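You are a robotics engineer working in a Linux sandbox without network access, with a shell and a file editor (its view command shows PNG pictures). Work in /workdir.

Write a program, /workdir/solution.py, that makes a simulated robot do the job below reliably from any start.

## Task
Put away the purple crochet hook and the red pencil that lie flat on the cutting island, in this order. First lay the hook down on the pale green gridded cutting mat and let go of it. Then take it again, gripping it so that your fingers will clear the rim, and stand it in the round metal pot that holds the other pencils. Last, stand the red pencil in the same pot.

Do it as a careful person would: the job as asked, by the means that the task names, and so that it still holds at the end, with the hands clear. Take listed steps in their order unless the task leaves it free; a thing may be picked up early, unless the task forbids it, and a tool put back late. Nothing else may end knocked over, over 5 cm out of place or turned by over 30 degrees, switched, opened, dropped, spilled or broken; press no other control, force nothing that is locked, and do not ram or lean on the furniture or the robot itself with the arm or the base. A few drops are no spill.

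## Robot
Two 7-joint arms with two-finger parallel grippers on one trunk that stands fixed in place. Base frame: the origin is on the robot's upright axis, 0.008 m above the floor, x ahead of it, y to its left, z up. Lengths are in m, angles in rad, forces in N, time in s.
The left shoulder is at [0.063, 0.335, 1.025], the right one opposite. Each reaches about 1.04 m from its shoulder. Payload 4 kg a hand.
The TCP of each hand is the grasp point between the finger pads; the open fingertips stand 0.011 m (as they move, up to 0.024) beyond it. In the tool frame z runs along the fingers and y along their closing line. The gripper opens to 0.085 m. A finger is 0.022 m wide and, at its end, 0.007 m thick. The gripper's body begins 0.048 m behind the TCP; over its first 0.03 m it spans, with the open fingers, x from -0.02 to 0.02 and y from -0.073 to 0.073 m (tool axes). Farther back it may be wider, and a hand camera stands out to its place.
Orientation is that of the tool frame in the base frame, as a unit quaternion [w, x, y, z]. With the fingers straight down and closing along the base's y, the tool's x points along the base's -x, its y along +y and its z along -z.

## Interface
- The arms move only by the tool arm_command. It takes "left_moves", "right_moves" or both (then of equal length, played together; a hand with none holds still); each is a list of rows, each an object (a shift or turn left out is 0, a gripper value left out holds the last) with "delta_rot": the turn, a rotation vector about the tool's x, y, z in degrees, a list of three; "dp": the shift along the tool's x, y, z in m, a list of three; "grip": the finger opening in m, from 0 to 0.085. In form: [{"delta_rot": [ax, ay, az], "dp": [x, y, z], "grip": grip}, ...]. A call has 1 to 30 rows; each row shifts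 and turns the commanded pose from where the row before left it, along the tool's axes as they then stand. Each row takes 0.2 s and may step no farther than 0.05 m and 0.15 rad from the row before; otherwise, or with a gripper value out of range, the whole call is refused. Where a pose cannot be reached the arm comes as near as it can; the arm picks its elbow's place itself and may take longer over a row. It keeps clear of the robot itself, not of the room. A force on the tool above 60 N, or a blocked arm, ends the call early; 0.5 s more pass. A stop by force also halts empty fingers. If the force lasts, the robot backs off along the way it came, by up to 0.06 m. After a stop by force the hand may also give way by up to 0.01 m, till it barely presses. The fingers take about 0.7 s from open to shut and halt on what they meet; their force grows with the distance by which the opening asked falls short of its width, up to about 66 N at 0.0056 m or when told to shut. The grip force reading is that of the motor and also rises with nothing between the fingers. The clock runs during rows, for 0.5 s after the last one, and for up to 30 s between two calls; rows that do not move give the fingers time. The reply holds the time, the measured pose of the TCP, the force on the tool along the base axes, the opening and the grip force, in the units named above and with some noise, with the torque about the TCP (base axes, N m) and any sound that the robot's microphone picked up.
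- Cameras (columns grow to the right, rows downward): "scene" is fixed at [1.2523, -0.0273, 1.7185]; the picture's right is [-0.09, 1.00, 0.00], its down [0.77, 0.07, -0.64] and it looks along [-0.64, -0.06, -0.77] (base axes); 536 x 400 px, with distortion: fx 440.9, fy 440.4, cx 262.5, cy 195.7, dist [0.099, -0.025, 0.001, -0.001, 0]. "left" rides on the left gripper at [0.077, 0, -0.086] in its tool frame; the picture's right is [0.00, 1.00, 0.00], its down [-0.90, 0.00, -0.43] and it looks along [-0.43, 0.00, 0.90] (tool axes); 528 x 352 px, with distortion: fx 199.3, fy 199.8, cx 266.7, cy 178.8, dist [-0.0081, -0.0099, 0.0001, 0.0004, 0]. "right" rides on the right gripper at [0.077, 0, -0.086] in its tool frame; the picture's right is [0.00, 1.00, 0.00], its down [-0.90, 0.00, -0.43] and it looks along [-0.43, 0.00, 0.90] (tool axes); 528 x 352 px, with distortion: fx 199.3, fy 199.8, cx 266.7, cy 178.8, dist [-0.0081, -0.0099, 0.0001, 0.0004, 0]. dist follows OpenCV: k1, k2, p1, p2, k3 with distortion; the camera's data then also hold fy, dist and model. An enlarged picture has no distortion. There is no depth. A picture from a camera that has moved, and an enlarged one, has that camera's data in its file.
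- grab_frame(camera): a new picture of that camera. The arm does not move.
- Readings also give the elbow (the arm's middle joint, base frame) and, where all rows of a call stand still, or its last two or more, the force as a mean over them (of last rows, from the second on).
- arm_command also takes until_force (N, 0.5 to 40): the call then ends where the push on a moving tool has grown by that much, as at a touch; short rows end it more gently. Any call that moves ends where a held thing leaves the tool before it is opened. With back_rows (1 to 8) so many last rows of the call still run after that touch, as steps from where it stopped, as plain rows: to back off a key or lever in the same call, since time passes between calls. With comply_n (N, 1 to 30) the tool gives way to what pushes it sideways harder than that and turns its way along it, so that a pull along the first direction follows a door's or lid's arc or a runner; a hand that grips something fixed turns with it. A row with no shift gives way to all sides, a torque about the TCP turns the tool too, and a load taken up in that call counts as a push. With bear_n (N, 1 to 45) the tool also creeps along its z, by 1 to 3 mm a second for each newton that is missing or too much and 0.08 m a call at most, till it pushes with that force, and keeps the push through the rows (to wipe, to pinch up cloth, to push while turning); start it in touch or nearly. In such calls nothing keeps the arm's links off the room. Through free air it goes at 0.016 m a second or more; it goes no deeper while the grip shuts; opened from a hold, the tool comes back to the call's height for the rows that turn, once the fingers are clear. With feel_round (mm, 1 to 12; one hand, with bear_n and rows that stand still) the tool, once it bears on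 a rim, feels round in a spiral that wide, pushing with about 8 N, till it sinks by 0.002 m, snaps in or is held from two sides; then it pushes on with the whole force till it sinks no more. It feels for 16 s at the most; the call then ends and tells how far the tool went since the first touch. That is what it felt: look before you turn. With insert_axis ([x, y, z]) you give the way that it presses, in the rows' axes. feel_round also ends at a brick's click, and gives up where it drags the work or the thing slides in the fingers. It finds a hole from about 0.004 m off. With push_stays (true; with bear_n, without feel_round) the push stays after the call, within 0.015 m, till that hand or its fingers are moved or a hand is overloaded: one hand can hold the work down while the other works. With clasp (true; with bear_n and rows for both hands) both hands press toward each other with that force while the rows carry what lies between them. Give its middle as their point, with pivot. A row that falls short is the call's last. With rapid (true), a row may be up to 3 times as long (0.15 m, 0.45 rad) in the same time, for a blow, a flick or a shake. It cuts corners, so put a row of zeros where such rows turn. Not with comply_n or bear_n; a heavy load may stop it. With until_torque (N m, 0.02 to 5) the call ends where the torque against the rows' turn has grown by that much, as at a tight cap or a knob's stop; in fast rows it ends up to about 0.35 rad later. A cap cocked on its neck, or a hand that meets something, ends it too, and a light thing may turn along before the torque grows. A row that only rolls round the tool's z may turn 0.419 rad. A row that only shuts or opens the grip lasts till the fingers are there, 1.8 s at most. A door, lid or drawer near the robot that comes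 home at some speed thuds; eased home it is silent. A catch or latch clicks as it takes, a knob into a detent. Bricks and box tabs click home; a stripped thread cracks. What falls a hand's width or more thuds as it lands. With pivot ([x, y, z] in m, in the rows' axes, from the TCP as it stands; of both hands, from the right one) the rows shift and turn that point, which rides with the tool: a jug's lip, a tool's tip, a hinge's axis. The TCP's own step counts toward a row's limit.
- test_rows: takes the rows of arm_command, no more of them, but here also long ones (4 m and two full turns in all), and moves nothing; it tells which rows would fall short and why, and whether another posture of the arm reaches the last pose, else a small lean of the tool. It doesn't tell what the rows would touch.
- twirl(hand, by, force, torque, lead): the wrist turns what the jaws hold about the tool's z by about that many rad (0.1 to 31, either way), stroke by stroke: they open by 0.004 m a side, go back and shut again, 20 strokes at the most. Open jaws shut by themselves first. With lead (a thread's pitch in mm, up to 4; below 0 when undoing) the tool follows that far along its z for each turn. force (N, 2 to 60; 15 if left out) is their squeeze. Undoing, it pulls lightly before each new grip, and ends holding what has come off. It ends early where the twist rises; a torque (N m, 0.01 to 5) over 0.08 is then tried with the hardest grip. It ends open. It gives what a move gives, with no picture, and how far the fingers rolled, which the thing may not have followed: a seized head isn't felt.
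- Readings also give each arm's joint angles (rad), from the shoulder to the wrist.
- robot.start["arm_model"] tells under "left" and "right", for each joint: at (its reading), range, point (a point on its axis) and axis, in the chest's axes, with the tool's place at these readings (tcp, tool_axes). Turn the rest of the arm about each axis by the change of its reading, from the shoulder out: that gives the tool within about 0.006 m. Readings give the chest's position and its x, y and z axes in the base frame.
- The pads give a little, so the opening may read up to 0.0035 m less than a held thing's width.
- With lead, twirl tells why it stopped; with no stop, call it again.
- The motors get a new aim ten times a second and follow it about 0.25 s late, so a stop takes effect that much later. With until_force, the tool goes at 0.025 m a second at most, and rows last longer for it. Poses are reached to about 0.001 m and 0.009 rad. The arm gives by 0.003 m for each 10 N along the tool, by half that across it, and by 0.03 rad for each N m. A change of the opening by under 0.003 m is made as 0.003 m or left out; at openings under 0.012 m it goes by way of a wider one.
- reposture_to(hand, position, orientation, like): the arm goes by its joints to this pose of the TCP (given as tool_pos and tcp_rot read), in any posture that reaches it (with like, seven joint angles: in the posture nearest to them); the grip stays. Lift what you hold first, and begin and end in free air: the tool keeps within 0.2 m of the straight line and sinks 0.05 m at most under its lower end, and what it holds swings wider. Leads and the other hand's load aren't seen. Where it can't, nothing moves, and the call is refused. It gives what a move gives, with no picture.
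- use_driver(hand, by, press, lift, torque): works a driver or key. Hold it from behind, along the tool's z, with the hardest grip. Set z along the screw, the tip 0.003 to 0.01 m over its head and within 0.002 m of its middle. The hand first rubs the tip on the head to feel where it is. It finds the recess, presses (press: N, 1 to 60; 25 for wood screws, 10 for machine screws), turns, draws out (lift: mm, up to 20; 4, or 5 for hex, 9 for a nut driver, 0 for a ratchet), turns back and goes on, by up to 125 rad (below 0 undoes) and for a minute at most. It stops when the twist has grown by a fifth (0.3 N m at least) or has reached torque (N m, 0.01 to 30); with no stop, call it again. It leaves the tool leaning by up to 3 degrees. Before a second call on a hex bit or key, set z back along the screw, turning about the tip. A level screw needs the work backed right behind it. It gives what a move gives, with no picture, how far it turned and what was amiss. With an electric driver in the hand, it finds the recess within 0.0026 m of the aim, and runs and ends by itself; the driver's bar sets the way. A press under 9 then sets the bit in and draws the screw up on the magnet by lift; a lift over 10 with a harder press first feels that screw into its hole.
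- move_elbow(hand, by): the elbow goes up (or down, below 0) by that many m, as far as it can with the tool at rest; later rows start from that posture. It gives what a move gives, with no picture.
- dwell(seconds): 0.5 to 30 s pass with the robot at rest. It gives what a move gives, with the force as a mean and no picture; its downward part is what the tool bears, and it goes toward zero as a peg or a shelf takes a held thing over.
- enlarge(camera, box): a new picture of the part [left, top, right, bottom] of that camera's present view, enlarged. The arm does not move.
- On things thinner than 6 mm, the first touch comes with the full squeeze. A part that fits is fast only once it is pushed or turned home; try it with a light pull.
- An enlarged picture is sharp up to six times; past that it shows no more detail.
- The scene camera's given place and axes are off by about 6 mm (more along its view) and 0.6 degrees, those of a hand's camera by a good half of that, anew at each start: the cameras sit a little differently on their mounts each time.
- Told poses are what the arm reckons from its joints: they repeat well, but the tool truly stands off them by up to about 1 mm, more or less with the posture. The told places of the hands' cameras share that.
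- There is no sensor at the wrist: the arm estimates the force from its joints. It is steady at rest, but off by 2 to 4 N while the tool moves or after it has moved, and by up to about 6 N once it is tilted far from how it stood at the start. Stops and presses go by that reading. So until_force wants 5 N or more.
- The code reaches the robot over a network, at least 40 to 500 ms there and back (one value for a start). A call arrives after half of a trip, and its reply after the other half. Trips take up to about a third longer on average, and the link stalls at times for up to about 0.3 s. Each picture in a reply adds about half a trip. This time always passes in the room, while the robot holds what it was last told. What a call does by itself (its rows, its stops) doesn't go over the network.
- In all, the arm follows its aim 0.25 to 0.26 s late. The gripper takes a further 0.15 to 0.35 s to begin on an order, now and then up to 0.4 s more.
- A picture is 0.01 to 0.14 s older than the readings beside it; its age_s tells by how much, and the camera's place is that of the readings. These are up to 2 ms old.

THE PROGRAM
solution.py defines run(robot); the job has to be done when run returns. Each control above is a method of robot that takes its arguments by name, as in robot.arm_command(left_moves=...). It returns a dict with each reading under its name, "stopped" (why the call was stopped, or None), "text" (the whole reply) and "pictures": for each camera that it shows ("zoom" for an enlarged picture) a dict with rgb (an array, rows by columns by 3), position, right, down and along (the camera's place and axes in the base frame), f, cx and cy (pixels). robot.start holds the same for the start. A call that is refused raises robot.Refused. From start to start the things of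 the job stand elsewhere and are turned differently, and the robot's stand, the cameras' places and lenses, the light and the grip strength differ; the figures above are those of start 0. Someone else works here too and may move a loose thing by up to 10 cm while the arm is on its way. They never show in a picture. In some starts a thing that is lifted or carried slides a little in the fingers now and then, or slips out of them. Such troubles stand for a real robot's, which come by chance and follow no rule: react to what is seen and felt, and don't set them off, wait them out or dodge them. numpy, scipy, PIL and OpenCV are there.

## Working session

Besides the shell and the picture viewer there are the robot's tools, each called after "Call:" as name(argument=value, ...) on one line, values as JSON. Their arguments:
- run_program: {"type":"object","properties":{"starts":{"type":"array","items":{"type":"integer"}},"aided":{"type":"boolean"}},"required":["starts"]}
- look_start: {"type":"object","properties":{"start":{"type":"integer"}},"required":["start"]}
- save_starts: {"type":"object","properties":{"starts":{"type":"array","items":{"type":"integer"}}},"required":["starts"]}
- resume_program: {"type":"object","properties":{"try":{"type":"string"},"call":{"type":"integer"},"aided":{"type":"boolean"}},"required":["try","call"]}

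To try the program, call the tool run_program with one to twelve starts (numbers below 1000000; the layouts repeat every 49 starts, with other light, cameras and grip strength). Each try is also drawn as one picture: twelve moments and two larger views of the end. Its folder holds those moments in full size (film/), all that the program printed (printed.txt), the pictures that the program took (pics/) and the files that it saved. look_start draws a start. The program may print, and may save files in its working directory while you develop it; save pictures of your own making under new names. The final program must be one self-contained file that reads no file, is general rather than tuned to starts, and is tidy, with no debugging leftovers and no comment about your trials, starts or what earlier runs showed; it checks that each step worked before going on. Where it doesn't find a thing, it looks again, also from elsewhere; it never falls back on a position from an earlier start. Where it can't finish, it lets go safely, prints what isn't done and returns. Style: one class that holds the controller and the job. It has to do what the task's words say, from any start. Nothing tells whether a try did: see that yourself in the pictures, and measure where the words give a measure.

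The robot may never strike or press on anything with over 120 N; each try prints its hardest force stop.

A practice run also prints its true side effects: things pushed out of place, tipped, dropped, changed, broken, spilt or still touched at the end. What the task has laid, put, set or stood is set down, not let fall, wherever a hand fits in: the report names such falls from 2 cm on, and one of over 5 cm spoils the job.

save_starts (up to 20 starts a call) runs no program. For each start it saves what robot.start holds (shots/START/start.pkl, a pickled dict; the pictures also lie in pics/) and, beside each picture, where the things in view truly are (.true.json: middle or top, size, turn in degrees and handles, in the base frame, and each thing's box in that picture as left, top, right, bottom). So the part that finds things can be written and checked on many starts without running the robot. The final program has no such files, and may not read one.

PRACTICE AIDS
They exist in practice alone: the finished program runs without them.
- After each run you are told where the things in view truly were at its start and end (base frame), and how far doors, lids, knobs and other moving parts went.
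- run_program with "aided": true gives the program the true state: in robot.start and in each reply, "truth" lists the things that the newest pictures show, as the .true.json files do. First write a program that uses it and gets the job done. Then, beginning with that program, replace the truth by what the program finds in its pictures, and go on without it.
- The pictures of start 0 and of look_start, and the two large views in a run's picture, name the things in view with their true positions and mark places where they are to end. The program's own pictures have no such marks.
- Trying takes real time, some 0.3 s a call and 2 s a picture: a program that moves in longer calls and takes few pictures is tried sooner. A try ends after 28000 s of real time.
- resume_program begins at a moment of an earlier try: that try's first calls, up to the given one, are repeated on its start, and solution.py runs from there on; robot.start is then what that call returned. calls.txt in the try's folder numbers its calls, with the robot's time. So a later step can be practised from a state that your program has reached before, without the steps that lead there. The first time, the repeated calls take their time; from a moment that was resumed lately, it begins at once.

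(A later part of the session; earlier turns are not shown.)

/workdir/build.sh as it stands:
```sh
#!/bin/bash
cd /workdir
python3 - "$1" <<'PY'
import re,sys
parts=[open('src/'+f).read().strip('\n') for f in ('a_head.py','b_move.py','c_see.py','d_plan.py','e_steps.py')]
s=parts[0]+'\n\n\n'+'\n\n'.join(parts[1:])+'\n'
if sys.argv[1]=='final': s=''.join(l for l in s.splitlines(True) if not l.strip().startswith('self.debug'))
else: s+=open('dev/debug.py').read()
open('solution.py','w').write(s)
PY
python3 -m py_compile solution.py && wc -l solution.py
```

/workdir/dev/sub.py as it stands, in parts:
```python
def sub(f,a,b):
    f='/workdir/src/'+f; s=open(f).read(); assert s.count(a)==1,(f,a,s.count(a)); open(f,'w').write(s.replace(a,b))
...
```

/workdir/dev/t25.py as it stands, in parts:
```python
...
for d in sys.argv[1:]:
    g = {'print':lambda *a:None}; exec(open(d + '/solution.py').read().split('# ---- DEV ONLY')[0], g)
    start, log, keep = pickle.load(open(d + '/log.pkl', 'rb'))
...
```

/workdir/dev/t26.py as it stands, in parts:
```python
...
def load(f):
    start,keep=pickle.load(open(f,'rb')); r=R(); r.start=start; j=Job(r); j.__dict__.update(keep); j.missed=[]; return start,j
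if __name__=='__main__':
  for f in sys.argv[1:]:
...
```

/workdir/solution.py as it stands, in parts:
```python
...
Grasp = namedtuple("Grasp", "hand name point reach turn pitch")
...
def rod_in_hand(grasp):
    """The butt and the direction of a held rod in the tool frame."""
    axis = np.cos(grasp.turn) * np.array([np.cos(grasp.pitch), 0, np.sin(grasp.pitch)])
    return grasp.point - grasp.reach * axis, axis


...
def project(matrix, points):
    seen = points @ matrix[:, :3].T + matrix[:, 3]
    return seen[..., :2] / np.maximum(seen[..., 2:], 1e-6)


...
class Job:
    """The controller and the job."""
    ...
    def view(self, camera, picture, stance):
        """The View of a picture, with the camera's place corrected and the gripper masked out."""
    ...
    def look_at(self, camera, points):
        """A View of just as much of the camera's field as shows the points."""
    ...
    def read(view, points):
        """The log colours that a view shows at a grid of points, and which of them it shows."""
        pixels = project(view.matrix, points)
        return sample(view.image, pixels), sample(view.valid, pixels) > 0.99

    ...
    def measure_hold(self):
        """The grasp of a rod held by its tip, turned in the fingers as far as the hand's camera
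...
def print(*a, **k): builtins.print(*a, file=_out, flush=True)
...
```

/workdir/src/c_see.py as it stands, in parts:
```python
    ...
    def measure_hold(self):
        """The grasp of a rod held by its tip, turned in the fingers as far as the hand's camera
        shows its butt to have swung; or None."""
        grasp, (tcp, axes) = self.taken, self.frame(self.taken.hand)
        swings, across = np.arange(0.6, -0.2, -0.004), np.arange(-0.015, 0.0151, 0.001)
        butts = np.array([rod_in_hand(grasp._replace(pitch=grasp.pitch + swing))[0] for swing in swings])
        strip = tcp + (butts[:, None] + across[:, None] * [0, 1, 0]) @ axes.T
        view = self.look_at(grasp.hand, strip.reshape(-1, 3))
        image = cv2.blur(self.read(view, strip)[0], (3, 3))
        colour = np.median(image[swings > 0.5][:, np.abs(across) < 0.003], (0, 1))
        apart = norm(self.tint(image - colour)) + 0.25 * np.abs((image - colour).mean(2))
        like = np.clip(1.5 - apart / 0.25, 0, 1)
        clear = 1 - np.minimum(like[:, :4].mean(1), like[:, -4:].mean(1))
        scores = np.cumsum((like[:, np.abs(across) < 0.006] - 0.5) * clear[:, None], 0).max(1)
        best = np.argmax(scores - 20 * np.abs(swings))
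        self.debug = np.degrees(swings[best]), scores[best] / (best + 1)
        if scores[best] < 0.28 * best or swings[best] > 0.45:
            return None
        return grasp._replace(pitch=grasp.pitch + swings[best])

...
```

```bash
cd /workdir; cat dev/debug.py; sed -n 1,66p src/c_see.py; grep -n "measure_hold" runs/032_start115/dbg.txt runs/032_start111/dbg.txt | cut -c1-260; ls runs/032_start115/pics | wc -l
```

```text
# ---- DEV ONLY ----
import pickle, time, traceback
np.set_printoptions(precision=4, suppress=True, linewidth=220)
import builtins
_out = open('dbg.txt', 'w')
def print(*a, **k): builtins.print(*a, file=_out, flush=True)
class Proxy:
    def __init__(s, r):
        s.r, s.start, s.Refused, s.log, s.seen, s.clock = r, r.start, r.Refused, [], {}, 0; s.tag = ''
        s.note(r.start)
    def note(s, r):
        s.clock = r.get('clock', s.clock)
        for t in r.get('truth', []):
            n = t['name']
            if 'centre' not in t and n != 'cutting mat': continue
            if n == 'pencil' and abs(t['size'][2] - 0.16) < 0.001 and (t['tilt'] > 25 or 'pencil pot' in s.seen and 'white' in s.seen and norm(np.array(t['centre']) - s.seen['white']['centre']) > 0.012): n = 'red'
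            if n == 'pencil' and abs(t['size'][2] - 0.16) < 0.001: n = 'white'
            if n in ('pencil', 'thread tangle', 'cutting mat') and 'centre' in t: continue
            old = s.seen.get(n)
            if old and 'centre' in t and 'centre' in old and norm(np.array(t['centre']) - old['centre']) > 0.004 and (n not in ('red', 'crochet hook') or not s.job.held and 'stand' not in s.tag and 'lay' not in s.tag) and 'portfolio' not in n and 'book' not in n and 'pattern' not in n:
                print('[%d %.0f] MOVED' % (len(s.log) + 1, s.clock), n, old['centre'], old.get('yaw'), '->', t['centre'], t.get('yaw'), t.get('tilt'), s.tag)
            s.seen[n] = t
    def __getattr__(s, name):
        f = getattr(s.r, name)
        def call(**k):
            r = f(**k); s.note(r)
            s.log.append((name, {a: b for a, b in k.items() if 'moves' not in a}, r, getattr(s, 'tag', '')))
            return r
        return call
def _traced(name, show):
    f = getattr(Job, name)
    def g(self, *a, **k):
        t0 = time.process_time(); old = getattr(self.robot, 'tag', ''); self.robot.tag = old + '/' + name
        try: r = f(self, *a, **k)
        except Trouble as e:
            if not hasattr(e, 'told'): e.told = 1; print('[%d %.0f] !! %s: %s' % (len(self.robot.log), self.robot.clock, self.robot.tag, e), str(getattr(self, 'debug', ''))[:200].replace('\n', ' '))
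            raise
        finally: self.robot.tag = old
        o = show(self, a, r)
        if o is not None: print('[%d %.0f] %s %s' % (len(self.robot.log), self.robot.clock, name, o))
        return r
    setattr(Job, name, g)
def _true(self, name):
    t = self.robot.seen.get('crochet hook' if name == 'hook' else 'red')
    return t and (np.array(t['centre']), np.radians(t['yaw'] + (90 if name == 'hook' else -90)), t['tilt'])
def _rod(self, a, r):
    if r is None: return a[0] + ' None %s' % (_true(self, a[0]),)
    o = '%s %s %s' % (a[0], r, np.round(self.debug, 2)); t = _true(self, a[0])
    if t:
        e = r[:3] + way(r[3]) * RODS[a[0]].length / 2 - t[0]
        o += ' err al %.1f ac %.1f z %.1f an %.1f' % (1000 * e @ way(t[1]), 1000 * e @ way(t[1] + np.pi / 2), 1000 * e[2], np.degrees(wrap(r[3] - t[1])))
    return o
def _pot(self, a, r):
    t = self.robot.seen.get('pencil pot')
    return '%s %s %s' % (r, np.round(self.debug, 2), '' if r is None or not t else ((r + 0.06 * UP - t['centre']) * 1000).round(1))
def _st(self, h): return '%s F%s' % (self.pose(h).round(3), self.reading[h + '_contact_force'])
_traced('find_rod', _rod); _traced('find_pot', _pot)
def _hold(self, a, r):
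    g = self.held; t = _true(self, g.name); o = None
    if t:
        tcp, ax = self.frame(g.hand); b, d = rod_in_hand(g); c = (t[0] - tcp) @ ax - (b + d * RODS[g.name].length / 2)
        o = '%s w%.4f centre err al %.1f ac %.1f y %.1f' % (g.name, self.opening(g.hand), 1000 * c @ d, 1000 * c @ np.cross(d, [0, 1, 0]), 1000 * c[1])
    return o if 'stand' in self.robot.tag or 'lay' in self.robot.tag else None
_traced('check_hold', _hold)
def _mh(self, a, r):
    g = self.taken; t = _true(self, g.name); self.robot.log[-1][2]['job'] = (tuple(g), self.frame(g.hand), self.opening(g.hand), t); o = ''
    if t:
        tcp, ax = self.frame(g.hand); c = (t[0] - tcp) @ ax - g.point
        o = 'true swing %.1f' % np.degrees(np.arctan2(c[2], c[0]) - g.pitch)
    return '%s %s %s %s' % (g.name, r is not None, np.round(self.debug, 2), o)
_traced('measure_hold', _mh); _traced('glimpse_pot', lambda s, a, r: None)
def _conf(self, a, r):
    self.debug = self.debug[1:]; return _rod(self, a[1:], r)
_traced('confirm', _conf)
def _stand(self, a, r):
    for n, k in (('hook', 'crochet hook'), ('pencil', 'red')):
        t = self.robot.seen.get(k)
        if n in self.standing and t: print('   FINAL', n, ((np.array(t['centre']) - self.robot.seen['pencil pot']['centre']) * 1000).round(), 'span', round(t['foot_top_z'][1] - t['foot_top_z'][0], 3), t['tilt'])
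_traced('inspect_pot', _stand)
_traced('find_pencils', lambda s, a, r: len(r)); _traced('find_shafts', lambda s, a, r: len(r))
_traced('find_standing', lambda s, a, r: '%s %.2f' % (a[0], s.debug) if s.debug > 0.3 else None)
_traced('choose_grasp', lambda s, a, r: '%s %s reach %.3f turn %.0f pitch %.0f roll %.0f %s' % (r[0].name, r[0].hand, r[0].reach, np.degrees(r[0].turn), np.degrees(r[0].pitch), np.degrees(r[1]), np.round(s.debug, 1)))
_traced('touch', lambda s, a, r: '%s %s' % (r, _st(s, a[0])) + (' %s %.1f' % ('dz' if s.robot.tag.endswith('stand') else 'over', 1000 * (s.pose(a[0])[2] - a[1]))))
_traced('pick', lambda s, a, r: None)
_traced('feel_top', lambda s, a, r: np.round(1000 * (np.array(s.felt) + 0.06 - s.robot.seen['pencil pot']['centre'][2]), 1))
_traced('untangle', lambda s, a, r: 'reposture %s' % s.reading[a[0] + '_joint angles'] if s.robot.log and s.robot.log[-1][0] == 'reposture_to' else None)
for _n in ('lay', 'recover', 'survey', 'stand', 'travel', 'locate'):
    if hasattr(Job, _n): _traced(_n, lambda s, a, r: None)
def run(robot):
    p = Proxy(robot); j = p.job = Job(p)
    try: j.run()
    except Exception: print(traceback.format_exc()); builtins.print(traceback.format_exc()[-300:])
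    finally:
        keep = {k: v for k, v in j.__dict__.items() if k not in ('robot', 'field', 'held', 'taken')}
        pickle.dump((robot.start, p.log[:260], keep), open('log.pkl', 'wb'))
        print('END', p.clock, len(p.log), 'standing', j.standing, 'cpu', time.process_time())
_traced('plan_entry', lambda s, a, r: '%s cost %.1f' % (a[0].name, r[0]) if s.held else None)

    # ------------------------------------------------------------------ pictures

    def snap(self, camera, box):
        """An enlarged picture, with the pose and the opening of the hand that took it."""
        picture = self.robot.enlarge(camera=camera, box=[int(v) for v in box])["pictures"]["zoom"]
        return picture, ((*self.frame(camera), self.opening(camera)) if camera in HANDS else None)

    def view(self, camera, picture, stance):
        """The View of a picture, with the camera's place corrected and the gripper masked out."""
        image = np.log(picture["rgb"].astype(np.float32) + 8)
        eye = np.array(picture["position"], float)
        if stance:
            eye += stance[1] @ self.mount[camera]
        lens = np.array([[picture["f"], 0, picture["cx"]], [0, picture["f"], picture["cy"]], [0, 0, 1]])
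        turn = lens @ np.array([picture["right"], picture["down"], picture["along"]])
        matrix = np.c_[turn, -turn @ eye]
        valid = np.ones(image.shape[:2], np.float32)
        if stance:
            tcp, axes, opening = stance
            spheres = hand_spheres(opening)
            spheres = spheres[spheres[:, 2] > -0.09]
            centres = tcp + spheres[:, :3] @ axes.T
            rays = (centres - eye) / norm(centres - eye)[:, None]
            across = np.cross(rays, axes[:, 1])
            across /= norm(across)[:, None]
            arc = np.linspace(0, 2 * np.pi, 16, endpoint=False)[:, None, None]
            ring = (np.cos(arc) * across + np.sin(arc) * np.cross(rays, across)) * (spheres[:, 3:] + 0.0025)
            for outline in project(matrix, centres + ring).transpose(1, 0, 2):
                cv2.fillPoly(valid, [np.clip(outline, -9999, 9999).astype(np.int32)], 0)
        return View(image, valid, matrix)

    def look_at(self, camera, points):
        """A View of just as much of the camera's field as shows the points."""
        lens = self.robot.start["pictures"][camera]
        eye, turn = np.array(lens["position"]), np.array([lens["right"], lens["down"], lens["along"]])
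        if camera in HANDS:
            tcp, axes = self.frame(camera)
            eye, turn = tcp + axes @ CAMERA, turn @ self.frame(camera, self.robot.start)[1] @ axes.T
        pixels = project(np.c_[turn, -turn @ eye], points) * lens["f"] + [lens["cx"], lens["cy"]]
        size = np.array(lens["rgb"].shape[1::-1])
        low = np.clip(pixels.min(0), 0, size - 60)
        high = np.clip(pixels.max(0), low + 60, size)
        return self.view(camera, *self.snap(camera, [*low, *high]))

    @staticmethod
    def block(centre, half, bottom, top):
        """The corners of an upright square block."""
        return np.array([[centre[0] + x, centre[1] + y, z]
                         for x, y, z in product((-half, half), (-half, half), (bottom, top))])

    @staticmethod
    def level_grid(corner, shape, step, height):
        rows, columns = np.indices(shape)
        return np.dstack([corner[0] + rows * step, corner[1] + columns * step, np.full(shape, height)])

    @staticmethod
    def read(view, points):
        """The log colours that a view shows at a grid of points, and which of them it shows."""
        pixels = project(view.matrix, points)
        return sample(view.image, pixels), sample(view.valid, pixels) > 0.99

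    @staticmethod
    def tint(image):
        """Red over green and blue over green."""
        return image[..., ::2] - image[..., 1:2]
runs/032_start115/dbg.txt:21:[66 132] measure_hold hook True [-0.69  0.49] true swing -0.1
runs/032_start115/dbg.txt:45:[124 259] measure_hold pencil False [31.63  0.  ] true swing 0.1
runs/032_start115/dbg.txt:57:[148 306] measure_hold pencil False [34.38 -0.5 ] true swing -0.9
runs/032_start115/dbg.txt:69:[172 354] measure_hold pencil False [34.38 -0.5 ] true swing -0.4
runs/032_start115/dbg.txt:81:[194 399] measure_hold pencil False [34.38 -0.5 ] true swing -0.4
runs/032_start115/dbg.txt:93:[218 446] measure_hold pencil False [34.38 -0.5 ] true swing 0.1
runs/032_start115/dbg.txt:105:[241 493] measure_hold pencil False [34.38 -0.5 ] true swing -0.5
runs/032_start115/dbg.txt:117:[266 540] measure_hold pencil False [34.38 -0.5 ] true swing 0.1
runs/032_start115/dbg.txt:129:[292 589] measure_hold pencil False [34.38 -0.5 ] true swing 0.4
runs/032_start115/dbg.txt:141:[316 634] measure_hold pencil False [34.38 -0.5 ] true swing -0.5
runs/032_start115/dbg.txt:153:[340 680] measure_hold pencil True [0.46 0.42] true swing -0.1
runs/032_start111/dbg.txt:34:[115 202] measure_hold hook False [34.38 -0.5 ] true swing -0.7
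runs/032_start111/dbg.txt:46:[149 261] measure_hold hook True [2.29 0.42] true swing 3.8
runs/032_start111/dbg.txt:70:[208 387] measure_hold pencil True [0.69 0.49] true swing 0.5
152
```

```bash
cd /workdir; cat > dev/t30.py <<'EOF'
import sys,glob,pickle,os
sys.path.insert(0,'/workdir')
import numpy as np
import solution as S
out=[]
for d in sorted(glob.glob('runs/0[23][0-9]_*')):
    f=d+'/log.pkl'
    if not os.path.exists(f): continue
    try: start,log,keep=pickle.load(open(f,'rb'))
    except Exception as e: print(d,e); continue
    for i,(n,k,r,tag) in enumerate(log):
        if 'job' in r:
            out.append(dict(d=d,i=i+1,pic=r['pictures']['zoom'],job=r['job'],mount=keep['mount']))
pickle.dump(out,open('/tmp/hold.pkl','wb')); print(len(out))
EOF
time OMP_NUM_THREADS=1 python3 dev/t30.py
```

```text
130
real	0m1.721s
user	0m0.764s
sys	0m0.877s
```

```bash
cd /workdir; cat > dev/t31.py <<'EOF'
import sys,glob,pickle,os,importlib
sys.path.insert(0,'/workdir')
import numpy as np, cv2
src=open('solution.py').read().split('# ---- DEV ONLY')[0]
S=type(sys)('S'); exec(src,S.__dict__)
D=pickle.load(open('/tmp/hold.pkl','rb'))
def job(e):
    j=S.Job.__new__(S.Job); g,fr,op,t=e['job']; g=S.Grasp(*g)
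    j.taken=j.held=g; j.mount=e['mount']; j.frame=lambda h:fr; j.opening=lambda h:op
    j.look_at=lambda h,p: j.view(h,e['pic'],(*fr,op))
    tr=None
    if t:
        c=(t[0]-fr[0])@fr[1]-g.point; tr=np.degrees(np.arctan2(c[2],c[0])-g.pitch)
    return j,g,tr
def draw(e):
    j,g,tr=job(e); v=j.look_at(g.hand,None); im=e['pic']['rgb'].copy(); tcp,ax=e['job'][1]
    for sw in np.arange(0.6,-0.21,-0.1):
        b=S.rod_in_hand(g._replace(pitch=g.pitch+sw))[0]
        for y in (-0.015,0.015):
            p=S.project(v.matrix,tcp+(b+[0,y,0])@ax.T); cv2.circle(im,tuple(int(x) for x in p),3,(0,255,0) if abs(sw)>0.01 else (255,255,0),-1)
    im=cv2.resize(im,(int(im.shape[1]*420/im.shape[0]),420))
    cv2.putText(im,'%s %d'%(e['d'][5:].replace('start',''),e['i']),(2,14),0,0.45,(255,255,0),1)
    cv2.putText(im,'p%.0f t%.0f'%(np.degrees(g.pitch),tr or 0),(2,30),0,0.45,(255,255,0),1)
    return im
if __name__=='__main__':
    bad=[];errs=[]
    for k,e in enumerate(D):
        j,g,tr=job(e); r=j.measure_hold()
        m=None if r is None else np.degrees(r.pitch-g.pitch)
        if m is not None and tr is not None: errs.append((np.degrees(g.pitch),g.name=='hook',m-tr))
        if r is None or tr is None or abs(m-tr)>2:
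            print(k,e['d'],e['i'],g.name,'pitch %.0f'%np.degrees(g.pitch),'op %.4f'%e['job'][2],m,tr,np.round(j.debug,2)); bad.append(k)
    errs=np.array(errs)
    for p in np.unique(errs[:,0].round()):
        for h in (0,1):
            s=errs[(errs[:,0].round()==p)&(errs[:,1]==h),2]
            if len(s): print(p,h,len(s),s.mean().round(2),s.std().round(2))
    ks=[int(a) for a in sys.argv[1:]] or bad[:10]
    if ks: cv2.imwrite('view/hold.png',np.hstack([draw(D[k]) for k in ks])[...,::-1])
EOF
OMP_NUM_THREADS=1 python3 dev/t31.py
```

```text
31 runs/022_start57 71 hook pitch 50 op 0.0060 -2.5210142985756563 -0.25391283108982987 [-2.52  0.5 ]
60 runs/026_start71 123 hook pitch 60 op 0.0061 -0.4583662361046972 1.906245252669226 [-0.46  0.48]
96 runs/031_start98 163 pencil pitch 60 op 0.0088 None 28.245498895675123 [26.81  0.5 ]
105 runs/032_start111 115 hook pitch 60 op 0.0060 None -0.6551123743237247 [34.38 -0.5 ]
115 runs/032_start115 124 pencil pitch 50 op 0.0090 None 0.08298023579629615 [31.63  0.  ]
116 runs/032_start115 148 pencil pitch 60 op 0.0090 None -0.9178459426693066 [34.38 -0.5 ]
117 runs/032_start115 172 pencil pitch 60 op 0.0090 None -0.4352840467465604 [34.38 -0.5 ]
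118 runs/032_start115 194 pencil pitch 60 op 0.0090 None -0.41716766065267463 [34.38 -0.5 ]
119 runs/032_start115 218 pencil pitch 60 op 0.0090 None 0.07478419184774426 [34.38 -0.5 ]
120 runs/032_start115 241 pencil pitch 60 op 0.0090 None -0.5287563469164801 [34.38 -0.5 ]
121 runs/032_start116 85 hook pitch 60 op 0.0059 -3.2085636527326447 -1.1050789836797361 [-3.21  0.5 ]
30.0 0 4 -0.85 0.79
40.0 0 16 0.28 0.6
40.0 1 9 -0.77 0.56
50.0 0 15 -0.11 0.88
50.0 1 16 -0.7 0.76
60.0 0 25 -0.12 0.76
60.0 1 37 -0.86 0.59
```

View /workdir/view/hold.png

```text
read_image /workdir/view/hold.png failed: ret.returncode=1, ret.stderr=b'convert: the picture is 6260x420 pixels; each side may be at most 4096\n'
```

```bash
cd /workdir; OMP_NUM_THREADS=1 python3 dev/t31.py 105 115 116 >/dev/null
```

```text
(no output)
```

View /workdir/view/hold.png

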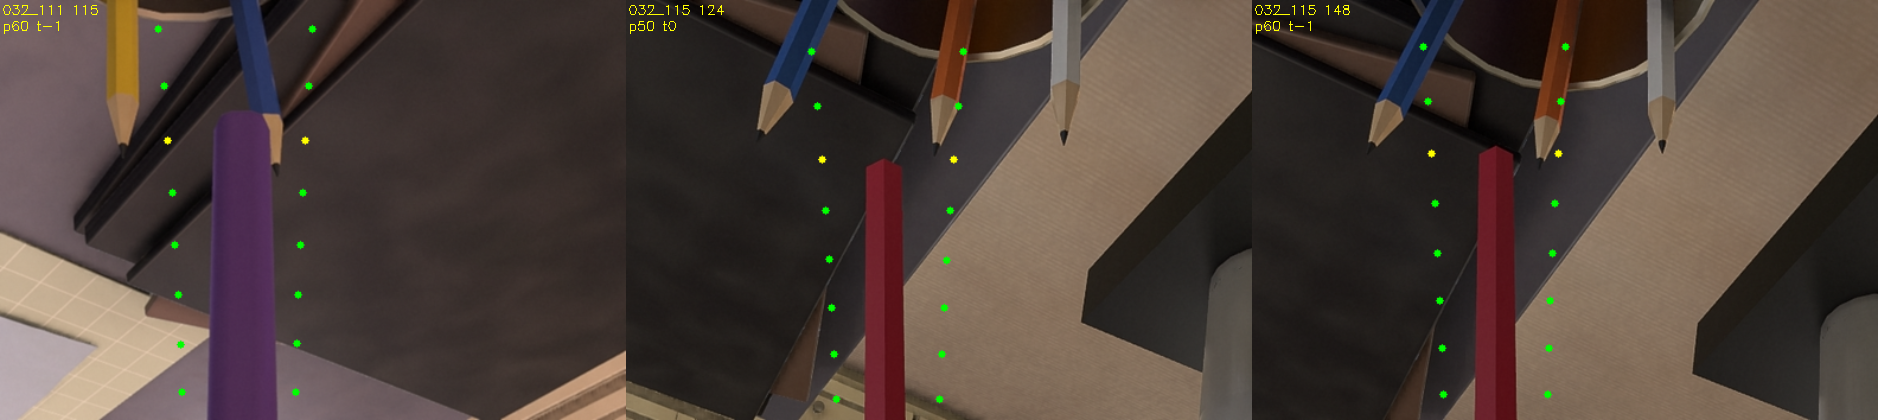

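```bash
cd /workdir; cp -r src src_v7; python3 - <<'EOF'
import sys; sys.path.insert(0,'dev')
from sub import *
sub('c_see.py','np.arange(0.6, -0.2, -0.004)','np.arange(0.66, -0.24, -0.004)')
sub('c_see.py','''        view = self.look_at(grasp.hand, strip.reshape(-1, 3))
        image = cv2.blur(self.read(view, strip)[0], (3, 3))
''','''        image, valid = self.read(self.look_at(grasp.hand, strip.reshape(-1, 3)), strip)
        swings, image = swings[valid.all(1)], image[valid.all(1)]
        if not np.any(swings > 0.5):
            return None
        image = cv2.blur(image, (3, 3))
''')
EOF
./build.sh; OMP_NUM_THREADS=1 python3 dev/t31.py 0
```

```text
1398 solution.py
31 runs/022_start57 71 hook pitch 50 op 0.0060 -2.5210142985756563 -0.25391283108982987 [-2.52  0.5 ]
60 runs/026_start71 123 hook pitch 60 op 0.0061 -0.4583662361046972 1.906245252669226 [-0.46  0.5 ]
89 runs/031_start105 142 pencil pitch 50 op 0.0076 -0.2291831180523613 1.971997183059891 [-0.23  0.5 ]
96 runs/031_start98 163 pencil pitch 60 op 0.0088 None 28.245498895675123 [26.81  0.5 ]
105 runs/032_start111 115 hook pitch 60 op 0.0060 -2.979380534680315 -0.6551123743237247 [-2.98  0.5 ]
121 runs/032_start116 85 hook pitch 60 op 0.0059 -3.2085636527326447 -1.1050789836797361 [-3.21  0.5 ]
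30.0 0 4 -0.85 0.79
40.0 0 16 0.25 0.57
40.0 1 9 -0.77 0.56
50.0 0 16 -0.14 0.84
50.0 1 16 -0.71 0.77
60.0 0 30 -0.07 0.74
60.0 1 38 -0.9 0.63
```

```bash
cd /workdir; cut -c1-200 runs/032_start109/dbg.txt; cat dev/t26.py; cat /tmp/ev.sh; cat dev/potmove.py
```

```text
[19 20] find_pot [ 0.486  -0.06    0.9281] [0.46 0.28] [0.  2.  2.1]
[19 20] find_rod hook [ 0.7276 -0.2203  0.9336  1.6402  0.    ] [9.   9.   0.99 0.63] err al 1.4 ac -2.6 z 1.6 an -0.0
[19 20] find_rod pencil [ 0.6303 -0.1233  0.9321  3.1146  0.    ] [5.   5.   0.99 0.68] err al -6.3 ac 1.0 z 2.1 an -0.5
[20 20] find_pot [ 0.486  -0.074   0.9281] [0.53 0.25] [  0.  -12.    2.1]
[32 62] find_pot [ 0.488  -0.062   0.9281] [0.52 0.2 ] [2.  0.  2.1]
[32 62] find_pencils 6
[32 62] find_shafts 6
[32 62] choose_grasp hook left reach 0.135 turn 180 pitch 40 roll 0 [ 0.3 38.1]
[37 78] MOVED crochet hook [0.72, -0.149, 0.932] 4.0 -> [0.708, -0.088, 0.932] 4.0 0 /pick/travel
[39 78] !! /pick/confirm: the hook is not where it was expected None
the hook is not where it was expected
[52 96] find_rod hook [ 0.7161 -0.1608  0.9336  1.6339  0.    ] [4.   4.   0.99 0.28] err al -0.2 ac -3.5 z 1.6 an -0.4
[52 96] choose_grasp hook left reach 0.014 turn 180 pitch 60 roll 0 [ 0.1 42. ]
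[59 112] confirm hook [ 0.7136 -0.162   0.9336  1.6367  0.    ] [0.78 0.1 ] err al -1.2 ac -0.7 z 1.6 an -0.2
[61 116] touch True [ 0.711 -0.132  0.948 -1.504  1.047  0.004] F[-0.9, -1.7, 3.4] over -2.5
[61 116] feel_top [0.5]
[67 125] check_hold hook w0.0122 centre err al -0.0 ac -0.7 y 0.4
[69 130] touch True [ 1.02   0.2    0.953 -0.023  1.048 -0.173] F[-1.1, -0.4, 1.9] over 0.9
[73 133] confirm hook [1.0515 0.202  0.935  3.0907 0.    ] [0.81 0.11] err al -1.5 ac -0.8 z -0.0 an 0.1
[73 133] choose_grasp hook left reach 0.135 turn 180 pitch 60 roll 0 [ 0.  30.9]
[77 140] confirm hook [1.052  0.2023 0.935  3.094  0.    ] [0.99 0.27] err al -2.0 ac -0.9 z -0.0 an 0.3
[79 145] touch True [ 0.902  0.21   0.951 -0.051  1.054  0.   ] F[-0.5, 1.2, 1.0] over -0.8
[79 145] feel_top [0.5 0.8]
[83 150] plan_entry hook cost 30.9
[87 158] find_pot [ 0.486  -0.073   0.9266] [0.54 0.27] [  0.  -11.    0.6]
[88 158] measure_hold hook True [1.83 0.46] true swing 2.4
[88 158] check_hold hook w0.0061 centre err al 1.4 ac -2.5 y 1.1
[92 173] touch True [ 0.478 -0.07   1.083  0.703 -0.376  0.003] F[-0.9, -1.2, 1.6] dz 1.0
[96 181] find_pot [ 0.486  -0.073   0.9266] [0.54 0.27] [  0.  -11.    0.6]
[108 195] find_pot [ 0.488  -0.062   0.9266] [0.55 0.22] [2.  0.  0.6]
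[108 195] find_standing hook 0.57
[108 195] find_pencils 6
[108 195] find_shafts 6
   FINAL hook [ -9. -11.  17.] span 0.146 90
[108 195] choose_grasp pencil right reach 0.014 turn 180 pitch 0 roll 0 [ 0.4 77.3]
[112 205] confirm pencil [ 0.6263 -0.1229  0.9306  3.1167  0.    ] [0.99 0.08] err al -2.3 ac 0.9 z 0.6 an -0.4
[115 210] touch True [ 0.612 -0.122  0.95  -0.026  0.002 -0.   ] F[0.2, -0.6, 1.6] over -1.5
[115 210] feel_top [0.5 0.8 0.1]
[118 214] plan_entry pencil cost inf
[120 218] check_hold pencil w0.0090 centre err al 1.8 ac -0.2 y -0.5
[122 223] touch True [ 0.66  -0.021  0.952  1.572 -0.003  0.176] F[0.3, -1.2, 1.8] over 0.3
[126 227] confirm pencil [ 0.6653 -0.0075  0.9305 -1.5721  0.    ] [1.   1.01] err al -1.5 ac 0.2 z 0.5 an -0.1
[126 227] choose_grasp pencil right reach 0.040 turn 180 pitch 50 roll 0 [ 0.4 72. ]
[129 234] confirm pencil [ 0.666  -0.0075  0.9305 -1.5834  0.    ] [0.71 0.1 ] err al -1.5 ac -0.0 z 0.5 an -0.7
[131 238] touch True [ 0.665 -0.059  0.95   1.563  0.872 -0.002] F[0.6, 0.0, 2.5] over -1.3
[131 238] feel_top [0.5 0.8 0.1 0.1]
[134 242] plan_entry pencil cost inf
[137 245] check_hold pencil w0.0080 centre err al 1.0 ac -0.5 y 0.7
[139 250] touch True [ 0.806 -0.048  0.955  1.487  0.869  0.177] F[1.6, 0.1, 2.5] over 1.0
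[143 253] confirm pencil [ 0.8141  0.0043  0.9333 -1.6581  0.    ] [0.71 0.03] err al -0.6 ac 0.0 z 0.3 an -0.0
[143 253] choose_grasp pencil right reach 0.141 turn 180 pitch 60 roll 0 [10.6 45.8]
[146 260] confirm pencil [ 0.8141  0.0078  0.9333 -1.648   0.    ] [1.   0.19] err al -4.1 ac 0.6 z 0.3 an 0.6
[148 265] touch True [ 0.799 -0.148  0.95   1.493  1.053  0.004] F[0.2, 1.1, 2.2] over -1.3
[148 265] feel_top [ 0.5  0.8  0.1  0.1 -0. ]
[151 269] plan_entry pencil cost 47.2
[156 280] find_pot [ 0.486  -0.073   0.9261] [0.54 0.19] [  0.  -11.    0.1]
[157 280] measure_hold pencil True [-0.69  0.47] true swing -0.7
[157 280] check_hold pencil w0.0090 centre err al 4.1 ac 0.7 y 0.7
[160 294] touch False [ 0.444 -0.089  1.078 -1.218 -0.476 -0.262] F[0.7, -0.5, 1.0] dz -3.7
[163 301] MOVED red [0.502, -0.032, 1.007] -92.0 -> [0.456, -0.065, 1.008] -95.0 18 /inspect_pot/glimpse_pot
[163 301] MOVED red [0.456, -0.065, 1.008] -95.0 -> [0.502, -0.032, 1.007] -92.0 19 /inspect_pot/glimpse_pot
[163 301] find_pot [ 0.486  -0.073   0.9261] [0.54 0.19] [  0.  -11.    0.1]
[164 301] MOVED red [0.502, -0.032, 1.007] -92.0 -> [0.456, -0.065, 1.008] -95.0 18 /inspect_pot/travel
[164 301] MOVED red [0.456, -0.065, 1.008] -95.0 -> [0.502, -0.032, 1.007] -92.0 19 /inspect_pot/travel
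[165 308] MOVED red [0.502, -0.032, 1.007] -92.0 -> [0.456, -0.065, 1.008] -95.0 18 /inspect_pot/travel
[165 308] MOVED red [0.456, -0.065, 1.008] -95.0 -> [0.502, -0.032, 1.007] -92.0 19 /inspect_pot/travel
[166 309] MOVED red [0.502, -0.032, 1.007] -92.0 -> [0.456, -0.065, 1.008] -95.0 18 /inspect_pot
[166 309] MOVED red [0.456, -0.065, 1.008] -95.0 -> [0.502, -0.032, 1.007] -92.0 19 /inspect_pot
[167 309] MOVED red [0.502, -0.032, 1.007] -92.0 -> [0.456, -0.065, 1.008] -95.0 18 /inspect_pot
[167 309] MOVED red [0.456, -0.065, 1.008] -95.0 -> [0.502, -0.032, 1.007] -92.0 19 /inspect_pot
[168 311] MOVED red [0.502, -0.032, 1.007] -92.0 -> [0.456, -0.065, 1.008] -95.0 18 /inspect_pot
[168 311] MOVED red [0.456, -0.065, 1.008] -95.0 -> [0.502, -0.032, 1.007] -92.0 19 /inspect_pot
[169 311] MOVED red [0.502, -0.032, 1.007] -92.0 -> [0.456, -0.065, 1.008] -95.0 18 /inspect_pot
[169 311] MOVED red [0.456, -0.065, 1.008] -95.0 -> [0.502, -0.032, 1.007] -92.0 19 /inspect_pot
[170 312] MOVED red [0.502, -0.032, 1.007] -92.0 -> [0.456, -0.065, 1.008] -95.0 18 /inspect_pot
[170 312] MOVED red [0.456, -0.065, 1.008] -95.0 -> [0.502, -0.032, 1.007] -92.0 19 /inspect_pot
[171 312] MOVED red [0.502, -0.032, 1.007] -92.0 -> [0.456, -0.065, 1.008] -95.0 18 /inspect_pot
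[171 312] MOVED red [0.456, -0.065, 1.008] -95.0 -> [0.502, -0.032, 1.007] -92.0 19 /inspect_pot
[172 314] MOVED red [0.502, -0.032, 1.007] -92.0 -> [0.456, -0.065, 1.008] -95.0 18 /inspect_pot
[172 314] MOVED red [0.456, -0.065, 1.008] -95.0 -> [0.502, -0.032, 1.007] -92.0 19 /inspect_pot
[173 314] MOVED red [0.502, -0.032, 1.007] -92.0 -> [0.456, -0.065, 1.008] -95.0 18 /inspect_pot
[173 314] MOVED red [0.456, -0.065, 1.008] -95.0 -> [0.502, -0.032, 1.007] -92.0 19 /inspect_pot
[174 314] MOVED red [0.502, -0.032, 1.007] -92.0 -> [0.456, -0.065, 1.008] -95.0 18 /inspect_pot
[174 314] MOVED red [0.456, -0.065, 1.008] -95.0 -> [0.502, -0.032, 1.007] -92.0 19 /inspect_pot
[174 314] find_pot [ 0.489  -0.062   0.9261] [0.49 0.21] [3.  0.  0.1]
[174 314] find_standing hook 0.82
[174 314] find_standing pencil 0.86
[174 314] find_pencils 7
[174 314] find_shafts 7
   FINAL hook [ 9. -5.  6.] span 0.125 126
   FINAL pencil [16. 30. 21.] span 0.154 19
[175 314] MOVED red [0.502, -0.032, 1.007] -92.0 -> [0.456, -0.065, 1.008] -95.0 18 
[175 314] MOVED red [0.456, -0.065, 1.008] -95.0 -> [0.502, -0.032, 1.007] -92.0 19 
[176 318] MOVED red [0.502, -0.032, 1.007] -92.0 -> [0.456, -0.065, 1.008] -95.0 18 
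END 318.4 176 standing {'hook', 'pencil'} cpu 58.490838333
# entry plans on snapshots, with true clearances
import pickle,sys,glob,os,time,numpy as np
exec(''.join(open('src/'+f).read()+'\n' for f in ('a_head.py','b_move.py','c_see.py','d_plan.py','e_steps.py')))
np.set_printoptions(precision=2,suppress=True,linewidth=200)
class R: pass
def true_stems(start):
    t=[t for t in start['truth'] if t['name']=='pencil pot' and 'centre' in t][0]; pot=np.array(t['centre'])-.06*UP; yaw=np.radians(t['yaw']); S=[]
    for az,r,z,L,tilt,d in ((208,38.5,84,160,8.4,208),(256,38.6,88,168,8.6,256),(151,40,96,184,8.4,151),(103,39.6,92,176,8.6,103),(-14,36.7,90,176,14,23),(19,36.4,87,168,13,-17)):
        c=pot+r/1e3*way(yaw+np.radians(az))+z/1e3*UP; u=np.sin(np.radians(tilt))*way(yaw+np.radians(d))+np.cos(np.radians(tilt))*UP
        S.append(c+np.linspace(-.5,.5,90)[:,None]*L/1e3*u)
    return pot,yaw,S
def load(f):
    start,keep=pickle.load(open(f,'rb')); r=R(); r.start=start; j=Job(r); j.__dict__.update(keep); j.missed=[]; return start,j
if __name__=='__main__':
  for f in sys.argv[1:]:
    start,j=load(f); name=f[:-4].split('_')[-1]; j.map_gaps(name); pens=[]
    for n in range(1+(name=='pencil')):
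        views,p,truth=pickle.load(open('/tmp/insp/%s_%d.pkl'%('_'.join(f[10:].split('_')[:2]),n),'rb')); views=[View(a.astype(np.float32),b.astype(np.float32),m) for a,b,m in views]; pens+=j.find_pencils(views)+j.find_shafts(views)
    pot,yaw,S=true_stems(truth); j.set_stems(pens+[(p[0],p[-1]) for p in j.stems.data.reshape(-1,80,3) if name=='pencil' and abs(norm(p[-1]-p[0])-.146)<.0001])
    pts=j.stems.data.reshape(-1,80,3); T=cKDTree(np.vstack(S+[p for p in pts if name=='pencil' and abs(norm(p[-1]-p[0])-.146)<.0001]))
    t0=time.time(); res=sorted([(*j.plan_entry(g),g) for g in j.grasps(name)],key=lambda x:x[0])
    print(f[10:13],f[19:-4].ljust(10),len(pts),end='')
    for c,p,g in res[:int(os.environ.get('N',4))]:
        if c>90: break
        sp=j.spheres(thickness(g)+PLAY/2); ax=tool_axes(p[:,3:]); C=p[:,None,:3]+sp[:,:3]@ax.transpose(0,2,1)
        rim=(np.hypot(norm(C[...,:2]-j.pot[:2])-POT_RADIUS,np.maximum(C[...,2]-j.top-POT_HEIGHT,0))-sp[:,3]).min()
        st=(j.stems.query(C)[0]-.0045-sp[:,3]).min(); tr=(T.query(C)[0]-.0045-sp[:,3]).min(); up=ax[-1]@rod_in_hand(g)[1]
        rod=T.query(p[:,None,:3]+np.linspace(rod_in_hand(g)[0],g.point,30)@ax.transpose(0,2,1))[0].min()-.0045-RODS[name].width/2
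        print(' | %s%d c%4.1f rim%2.0f st%2.0f/%2.0f rod%2.0f az%4d'%(g.hand[0],round(np.degrees(g.pitch)),c,rim*1000,st*1000,tr*1000,rod*1000,np.degrees(wrap(bearing(up)-yaw))),end='')
    print(' %.1fs'%(time.time()-t0))
export OMP_NUM_THREADS=1 OPENBLAS_NUM_THREADS=1; cd /workdir; (N=2 python3 dev/t26.py /tmp/snap/*_pencil.pkl > /tmp/o1 &  N=2 python3 dev/t26.py /tmp/snap/*_hook.pkl > /tmp/o2; wait)
import pickle,sys,os,numpy as np
np.set_printoptions(precision=0,suppress=True,linewidth=200)
for d in sys.argv[1:]:
    if not os.path.exists(d+'/log.pkl'): continue
    try: start,log,keep=pickle.load(open(d+'/log.pkl','rb'))
    except Exception: continue
    ref=None; out=[]; pens=None
    for i,(n,k,r,tag) in enumerate(log,1):
        T=r.get('truth',[])
        for t in T:
            if t['name']=='pencil pot' and 'centre' in t:
                c=np.array(t['centre'])*1000
                if ref is None: ref=(c,t['yaw'])
                if np.linalg.norm(c-ref[0])>1.3 or abs(t['yaw']-ref[1])>1.5 or t['tilt']>0: out.append('%d %s pot %s %d %d'%(i,tag[-14:],c-ref[0],t['yaw']-ref[1],t['tilt'])); ref=(c,t['yaw'])
        if ref is None: continue
        P=[(t['size'][2],np.array(t['centre'])*1000) for t in T if t['name']=='pencil' and 'centre' in t and t['size'][2]>0.161]
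        if pens is None and len(P)==5: pens=P
        elif pens:
            for s,c in P:
                k=min(range(5),key=lambda k:np.linalg.norm(pens[k][1]-c)+1e5*abs(pens[k][0]-s))
                if np.linalg.norm(pens[k][1]-c)>2.1: out.append('%d %s pen %s'%(i,tag[-14:],c-pens[k][1])); pens[k]=(s,c)
    print(d,' | '.join(out[:7]))
```

```bash
cd /workdir; for d in runs/029_* runs/031_* runs/032_*; do [ -d $d ] && echo "$(grep 'plan_entry.*cost [0-9]' $d/dbg.txt | awk '{printf "%s:%s ",substr($4,1,1),$6}') $(python3 dev/potmove.py $d | cut -c6-230)"; done; ls /tmp/snap | wc -l
```

```text
 029_start61 96 /pick pot [0. 2. 0.] 0 0 | 97 /pick pen [1. 2. 0.]
 029_start66 
 029_start67 
 029_start69 
 029_start70 
 029_start72 
 029_start73 
 029_start74 
 029_start75 
 029_start76 
 029_start77 
 029_start78 
 031_start105 
 031_start108 
 031_start109 146 /stand pot [-1.  1.  0.] 0 0 | 146 /stand pen [-1. -5.  0.] | 146 /stand pen [-2.  1.  0.] | 168 /stand/touch pen [ 10. -27.  -3.] | 169 /stand pot [-2.  4.  0.] 0 0 | 169 /stand pen [0. 3. 0.] | 169 /stand p
 031_start98 
h:20.2 p:17.5  032_start108 
h:30.9 p:47.2  032_start109 158 /stand pen [ 9. 12.  0.] | 158 /stand pen [ 11.  17. -12.] | 158 /stand pen [18. 10.  1.] | 159 /stand pen [31.  1. -8.] | 159 /stand pen [ 8. -8. -1.] | 160 /stand/touch pen [-1. -4.  1.]
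h:31.9 p:23.0  032_start110 
h:19.2 h:18.9 p:20.4  032_start111 
h:25.7 p:39.9  032_start112 
h:24.3 p:7.8  032_start113 
h:21.8 h:21.8 p:18.8  032_start114 
h:26.0 p:23.6 p:19.1 p:19.1 p:19.1 p:19.1 p:19.0 p:19.1 p:19.1 p:19.0 p:19.1  032_start115 
h:18.5 h:17.8 p:17.9  032_start116 
h:24.4 p:15.5  032_start117 
h:25.4 p:16.9  032_start118 
h:15.4 p:21.4  032_start98 
56
```

```bash
cd /workdir; cat dev/t25.py dev/t27.py dev/replay.py; cat /tmp/o1 /tmp/o2 | cut -c1-140
```

```text
# snapshots of the job at its first choice of grasp for each rod -> /tmp/snap/*.pkl
import sys,pickle,os,copy,numpy as np
sys.path.insert(0,'dev')
from replay import *
os.makedirs('/tmp/snap',exist_ok=True)
for d in sys.argv[1:]:
    g = {'print':lambda *a:None}; exec(open(d + '/solution.py').read().split('# ---- DEV ONLY')[0], g)
    start, log, keep = pickle.load(open(d + '/log.pkl', 'rb'))
    J=g['Job']; old=J.choose_grasp; done=set()
    def cg(self,name):
        if name not in done:
            done.add(name); pickle.dump((start,{k:v for k,v in self.__dict__.items() if k not in ('robot','field','held','taken')}),open('/tmp/snap/%s_%s.pkl'%(d[5:],name),'wb'))
            if len(done)==2: raise Stop
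        return old(self,name)
    J.choose_grasp=cg
    try: J(Fake(start,log,len(log))).run()
    except Stop: pass
# collect the views of every pot inspection -> /tmp/insp/*.pkl
import sys,pickle,os,numpy as np
sys.path.insert(0,'dev')
from t26 import *
os.makedirs('/tmp/insp',exist_ok=True)
for d in sys.argv[1:]:
    try: start,log,keep=pickle.load(open(d+'/log.pkl','rb'))
    except Exception: continue
    r=R(); r.start=start; j=Job(r); j.mount=keep['mount']; views=[]; pot=None; n=0
    for i,(nm,k,r,tag) in enumerate(log):
        if 'left_tool_pos' in r: j.reading=r
        if any(t['name']=='pencil pot' and 'centre' in t for t in r.get('truth',[])): pot={'truth':r['truth']}
        if nm=='enlarge' and tag.endswith('/inspect_pot') and k['camera']!='scene':
            h=k['camera']; views.append(j.view(h,r['pictures']['zoom'],(*j.frame(h),j.opening(h))))
            if len(views)==4:
                j.top=keep['top']; p=j.find_pot(views,keep['pot']) if keep['pot'] is not None else None
                if p is not None and n<2: pickle.dump(([(v.image.astype(np.float16),v.valid>0.5,v.matrix) for v in views],p,pot),open('/tmp/insp/%s_%d.pkl'%(d[5:],n),'wb'))
                views=[]; n+=1
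import pickle, numpy as np
class Stop(BaseException): pass
class Refused(Exception): pass
class Fake:
    def __init__(s, start, log, n): s.start, s.log, s.n, s.i, s.Refused = start, log, n, 0, Refused
    def __getattr__(s, name):
        def call(**k):
            if s.i >= s.n: raise Stop
            e = s.log[s.i]; assert e[0] == name, (s.i, e[0], name); s.i += 1
            return e[2]
        return call
def replay(d, n):
    g = {}; exec(open(d + '/solution.py').read().split('# ---- DEV ONLY')[0], g)
    start, log, keep = pickle.load(open(d + '/log.pkl', 'rb'))
    j = g['Job'](Fake(start, log, n))
    try: j.run()
    except Stop: pass
    np.set_printoptions(precision=3, suppress=True, linewidth=200)
    return g, j, log
026 120_pencil 25 | r60 c24.1 rim29 st 9/10 rod11 az 128 | r50 c36.9 rim29 st 9/11 rod10 az  78 2.9s
026 53_pencil  26 | l60 c11.7 rim 9 st11/14 rod 7 az  67 | l50 c15.4 rim 7 st13/14 rod 7 az  67 2.8s
026 54_pencil  24 | l60 c22.5 rim 8 st14/12 rod 1 az -45 | r60 c23.1 rim 9 st16/20 rod 0 az -45 2.9s
026 57_pencil  25 | r60 c26.2 rim10 st11/13 rod 6 az  75 | l60 c27.3 rim29 st 9/10 rod10 az 135 3.1s
026 60_pencil  23 | r60 c19.2 rim10 st11/14 rod 4 az  73 | r50 c23.1 rim 7 st10/12 rod 4 az  72 3.0s
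026 61_pencil  23 | r60 c17.8 rim10 st12/14 rod 4 az  74 | r50 c21.8 rim 7 st11/14 rod 4 az  73 2.9s
026 62_pencil  26 | l60 c17.4 rim 8 st16/18 rod 4 az -68 | l50 c21.3 rim 6 st16/18 rod 4 az -67 2.9s
026 63_pencil  26 | l60 c44.9 rim28 st 8/ 8 rod 6 az  11 | l50 c49.5 rim27 st 9/ 9 rod 1 az -49 3.2s
026 64_pencil  25 | l60 c18.2 rim 9 st14/19 rod 3 az -52 | l50 c22.2 rim 6 st13/20 rod 4 az -63 2.8s
026 65_pencil  25 | r60 c11.1 rim10 st15/19 rod 6 az -68 | l60 c13.4 rim 8 st11/13 rod 5 az -58 2.9s
026 68_pencil  26 | r60 c 9.4 rim10 st11/18 rod 6 az -68 | r50 c11.1 rim27 st11/10 rod 6 az -58 3.4s
026 71_pencil  25 | r60 c32.0 rim28 st11/10 rod 8 az 148 | r50 c40.7 rim29 st 8/10 rod10 az  78 2.7s
029 61_pencil  23 | r60 c26.4 rim10 st12/14 rod 1 az  74 | r50 c30.4 rim 7 st11/14 rod 1 az  73 2.7s
029 66_pencil  24 | r60 c12.6 rim10 st12/16 rod 6 az -65 | l60 c17.2 rim 8 st10/15 rod 4 az -55 2.9s
029 67_pencil  26 | l60 c17.0 rim10 st14/13 rod 4 az  74 | l50 c21.2 rim 7 st13/14 rod 4 az  73 3.0s
029 69_pencil  25 | l60 c16.4 rim 9 st12/14 rod 4 az  68 | l50 c20.0 rim 7 st14/14 rod 4 az  69 2.9s
029 70_pencil  23 | r60 c22.1 rim 9 st11/14 rod 4 az  75 | r50 c25.4 rim29 st10/ 8 rod 5 az 165 3.1s
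029 72_pencil  26 | l60 c 9.9 rim 8 st14/15 rod 7 az  67 | l50 c12.9 rim 7 st13/14 rod 7 az  67 3.2s
029 73_pencil  26 | l60 c16.4 rim 9 st14/13 rod 4 az  72 | l50 c20.1 rim 7 st13/13 rod 4 az  72 2.9s
029 74_pencil  25 | r50 c44.5 rim 7 st11/14 rod-2 az  68 | r60 c45.9 rim 9 st11/14 rod-2 az  68 2.9s
029 75_pencil  27 | l60 c 9.8 rim 9 st11/13 rod 6 az  67 | l50 c13.1 rim 7 st13/14 rod 6 az  67 3.1s
029 76_pencil  26 | l60 c14.0 rim 8 st10/12 rod 5 az -54 | r60 c14.3 rim10 st12/13 rod 6 az -63 3.1s
029 77_pencil  25 | l60 c16.2 rim10 st13/13 rod 4 az  77 | l50 c19.8 rim 7 st13/15 rod 4 az  67 2.7s
029 78_pencil  26 | l60 c 7.6 rim 9 st14/15 rod 7 az  68 | l50 c11.2 rim 7 st14/12 rod 7 az  69 2.9s
031 105_pencil 27 | l60 c20.1 rim 8 st 9/12 rod 3 az  45 | l50 c21.5 rim 7 st10/13 rod 3 az  46 3.4s
031 108_pencil 24 | l60 c 7.4 rim 8 st14/16 rod 6 az  65 | l50 c10.4 rim 7 st13/15 rod 6 az  65 2.6s
031 109_pencil 25 | r50 c42.9 rim29 st 7/ 6 rod 5 az-176 | r60 c46.6 rim 8 st 8/10 rod 2 az -77 3.0s
031 98_pencil  24 | l60 c16.8 rim 8 st14/16 rod 4 az  65 | r60 c19.7 rim 8 st16/17 rod 3 az  55 2.6s
026 120_hook   12 | r60 c26.7 rim 6 st 8/ 8 rod 3 az -52 | r50 c28.2 rim 5 st10/11 rod 3 az -52 2.1s
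026 53_hook    12 | l60 c24.1 rim 5 st11/11 rod 5 az -52 | l50 c27.4 rim 8 st 9/ 9 rod 6 az -62 2.1s
026 54_hook    12 | l60 c12.8 rim25 st11/ 9 rod 2 az -45 | l50 c14.9 rim 9 st11/11 rod 2 az -54 2.3s
026 57_hook    11 | l60 c15.4 rim25 st10/12 rod 4 az -54 | l50 c19.7 rim 9 st 9/11 rod 4 az -55 2.2s
026 60_hook    11 | r50 c25.0 rim25 st 8/ 8 rod 5 az  72 | r60 c27.2 rim 3 st11/14 rod 4 az  73 2.2s
026 61_hook    11 | l50 c17.0 rim 8 st11/11 rod 4 az -55 | l60 c18.7 rim25 st10/ 9 rod 3 az -36 2.3s
026 62_hook    13 | l60 c15.2 rim 9 st11/12 rod 2 az -58 | l50 c17.9 rim 8 st11/12 rod 2 az -58 2.4s
026 63_hook    12 | l50 c25.0 rim23 st 8/10 rod 3 az -49 | l60 c27.0 rim25 st 8/ 9 rod 5 az -69 2.3s
026 64_hook    12 | l60 c18.9 rim10 st10/11 rod 3 az -55 | l50 c20.3 rim 9 st10/11 rod 3 az -55 2.2s
026 65_hook    12 | r50 c21.4 rim25 st 9/ 7 rod 7 az  72 | l60 c24.1 rim25 st 9/11 rod 5 az -47 2.3s
026 68_hook    12 | r60 c20.3 rim25 st 9/10 rod 4 az -47 | l50 c21.1 rim 8 st10/ 7 rod 6 az  62 2.3s
026 71_hook    12 | r60 c33.4 rim24 st 8/ 4 rod 4 az -32 | r50 c51.9 rim 4 st 6/ 6 rod 6 az -62 2.2s
029 61_hook    11 | l50 c17.0 rim 8 st11/11 rod 4 az -55 | l60 c19.7 rim25 st 9/ 9 rod 3 az -36 2.2s
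029 66_hook    11 | r60 c22.1 rim 3 st14/10 rod 6 az  64 | r50 c23.1 rim25 st 8/ 9 rod 8 az  75 2.3s
029 67_hook    12 | l60 c17.9 rim10 st10/10 rod 5 az -56 | l50 c20.6 rim 9 st10/10 rod 5 az -55 2.1s
029 69_hook    12 | l60 c21.5 rim 5 st12/14 rod 2 az -50 | l50 c22.8 rim 8 st10/12 rod 3 az -60 2.1s
029 70_hook    11 | l60 c12.3 rim25 st11/11 rod 3 az -45 | r60 c16.9 rim13 st13/10 rod 1 az -24 2.2s
029 72_hook    12 | l60 c19.6 rim 6 st12/14 rod 3 az -52 | l50 c20.8 rim 9 st10/12 rod 4 az -52 2.1s
029 73_hook    12 | l60 c18.3 rim 9 st11/12 rod 2 az -58 | l50 c18.6 rim 8 st11/12 rod 2 az -58 2.2s
029 74_hook    12 | r40 c25.8 rim18 st 8/ 9 rod 6 az  58 | l60 c26.1 rim 6 st 9/11 rod 4 az -51 2.3s
029 75_hook    13 | l60 c24.3 rim 5 st10/13 rod 3 az -52 | l50 c29.1 rim 8 st 9/11 rod 4 az -62 2.4s
029 76_hook    11 | r50 c15.6 rim23 st 9/ 7 rod 5 az  55 | l60 c20.4 rim 5 st10/11 rod 4 az -54 2.3s
029 77_hook    11 | l50 c17.1 rim 9 st11/ 9 rod 3 az -52 | l60 c17.1 rim10 st11/ 9 rod 3 az -52 2.1s
029 78_hook    12 | l60 c20.8 rim 4 st13/12 rod 6 az -61 | l50 c24.6 rim 8 st 9/11 rod 6 az -50 2.1s
031 105_hook   12 | l50 c18.7 rim23 st 9/ 9 rod 4 az -54 | r60 c27.6 rim24 st 9/ 9 rod 4 az -44 2.2s
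031 108_hook   11 | l50 c20.5 rim 5 st 9/11 rod 4 az  56 | r50 c21.7 rim 5 st12/11 rod 4 az  56 2.0s
031 109_hook   12 | l60 c26.2 rim25 st 9/12 rod 6 az -46 | r60 c28.9 rim 3 st13/16 rod 6 az -67 2.2s
031 98_hook    12 | l60 c14.6 rim10 st12/11 rod 4 az -54 | l50 c15.3 rim 9 st12/10 rod 4 az -54 2.1s
```

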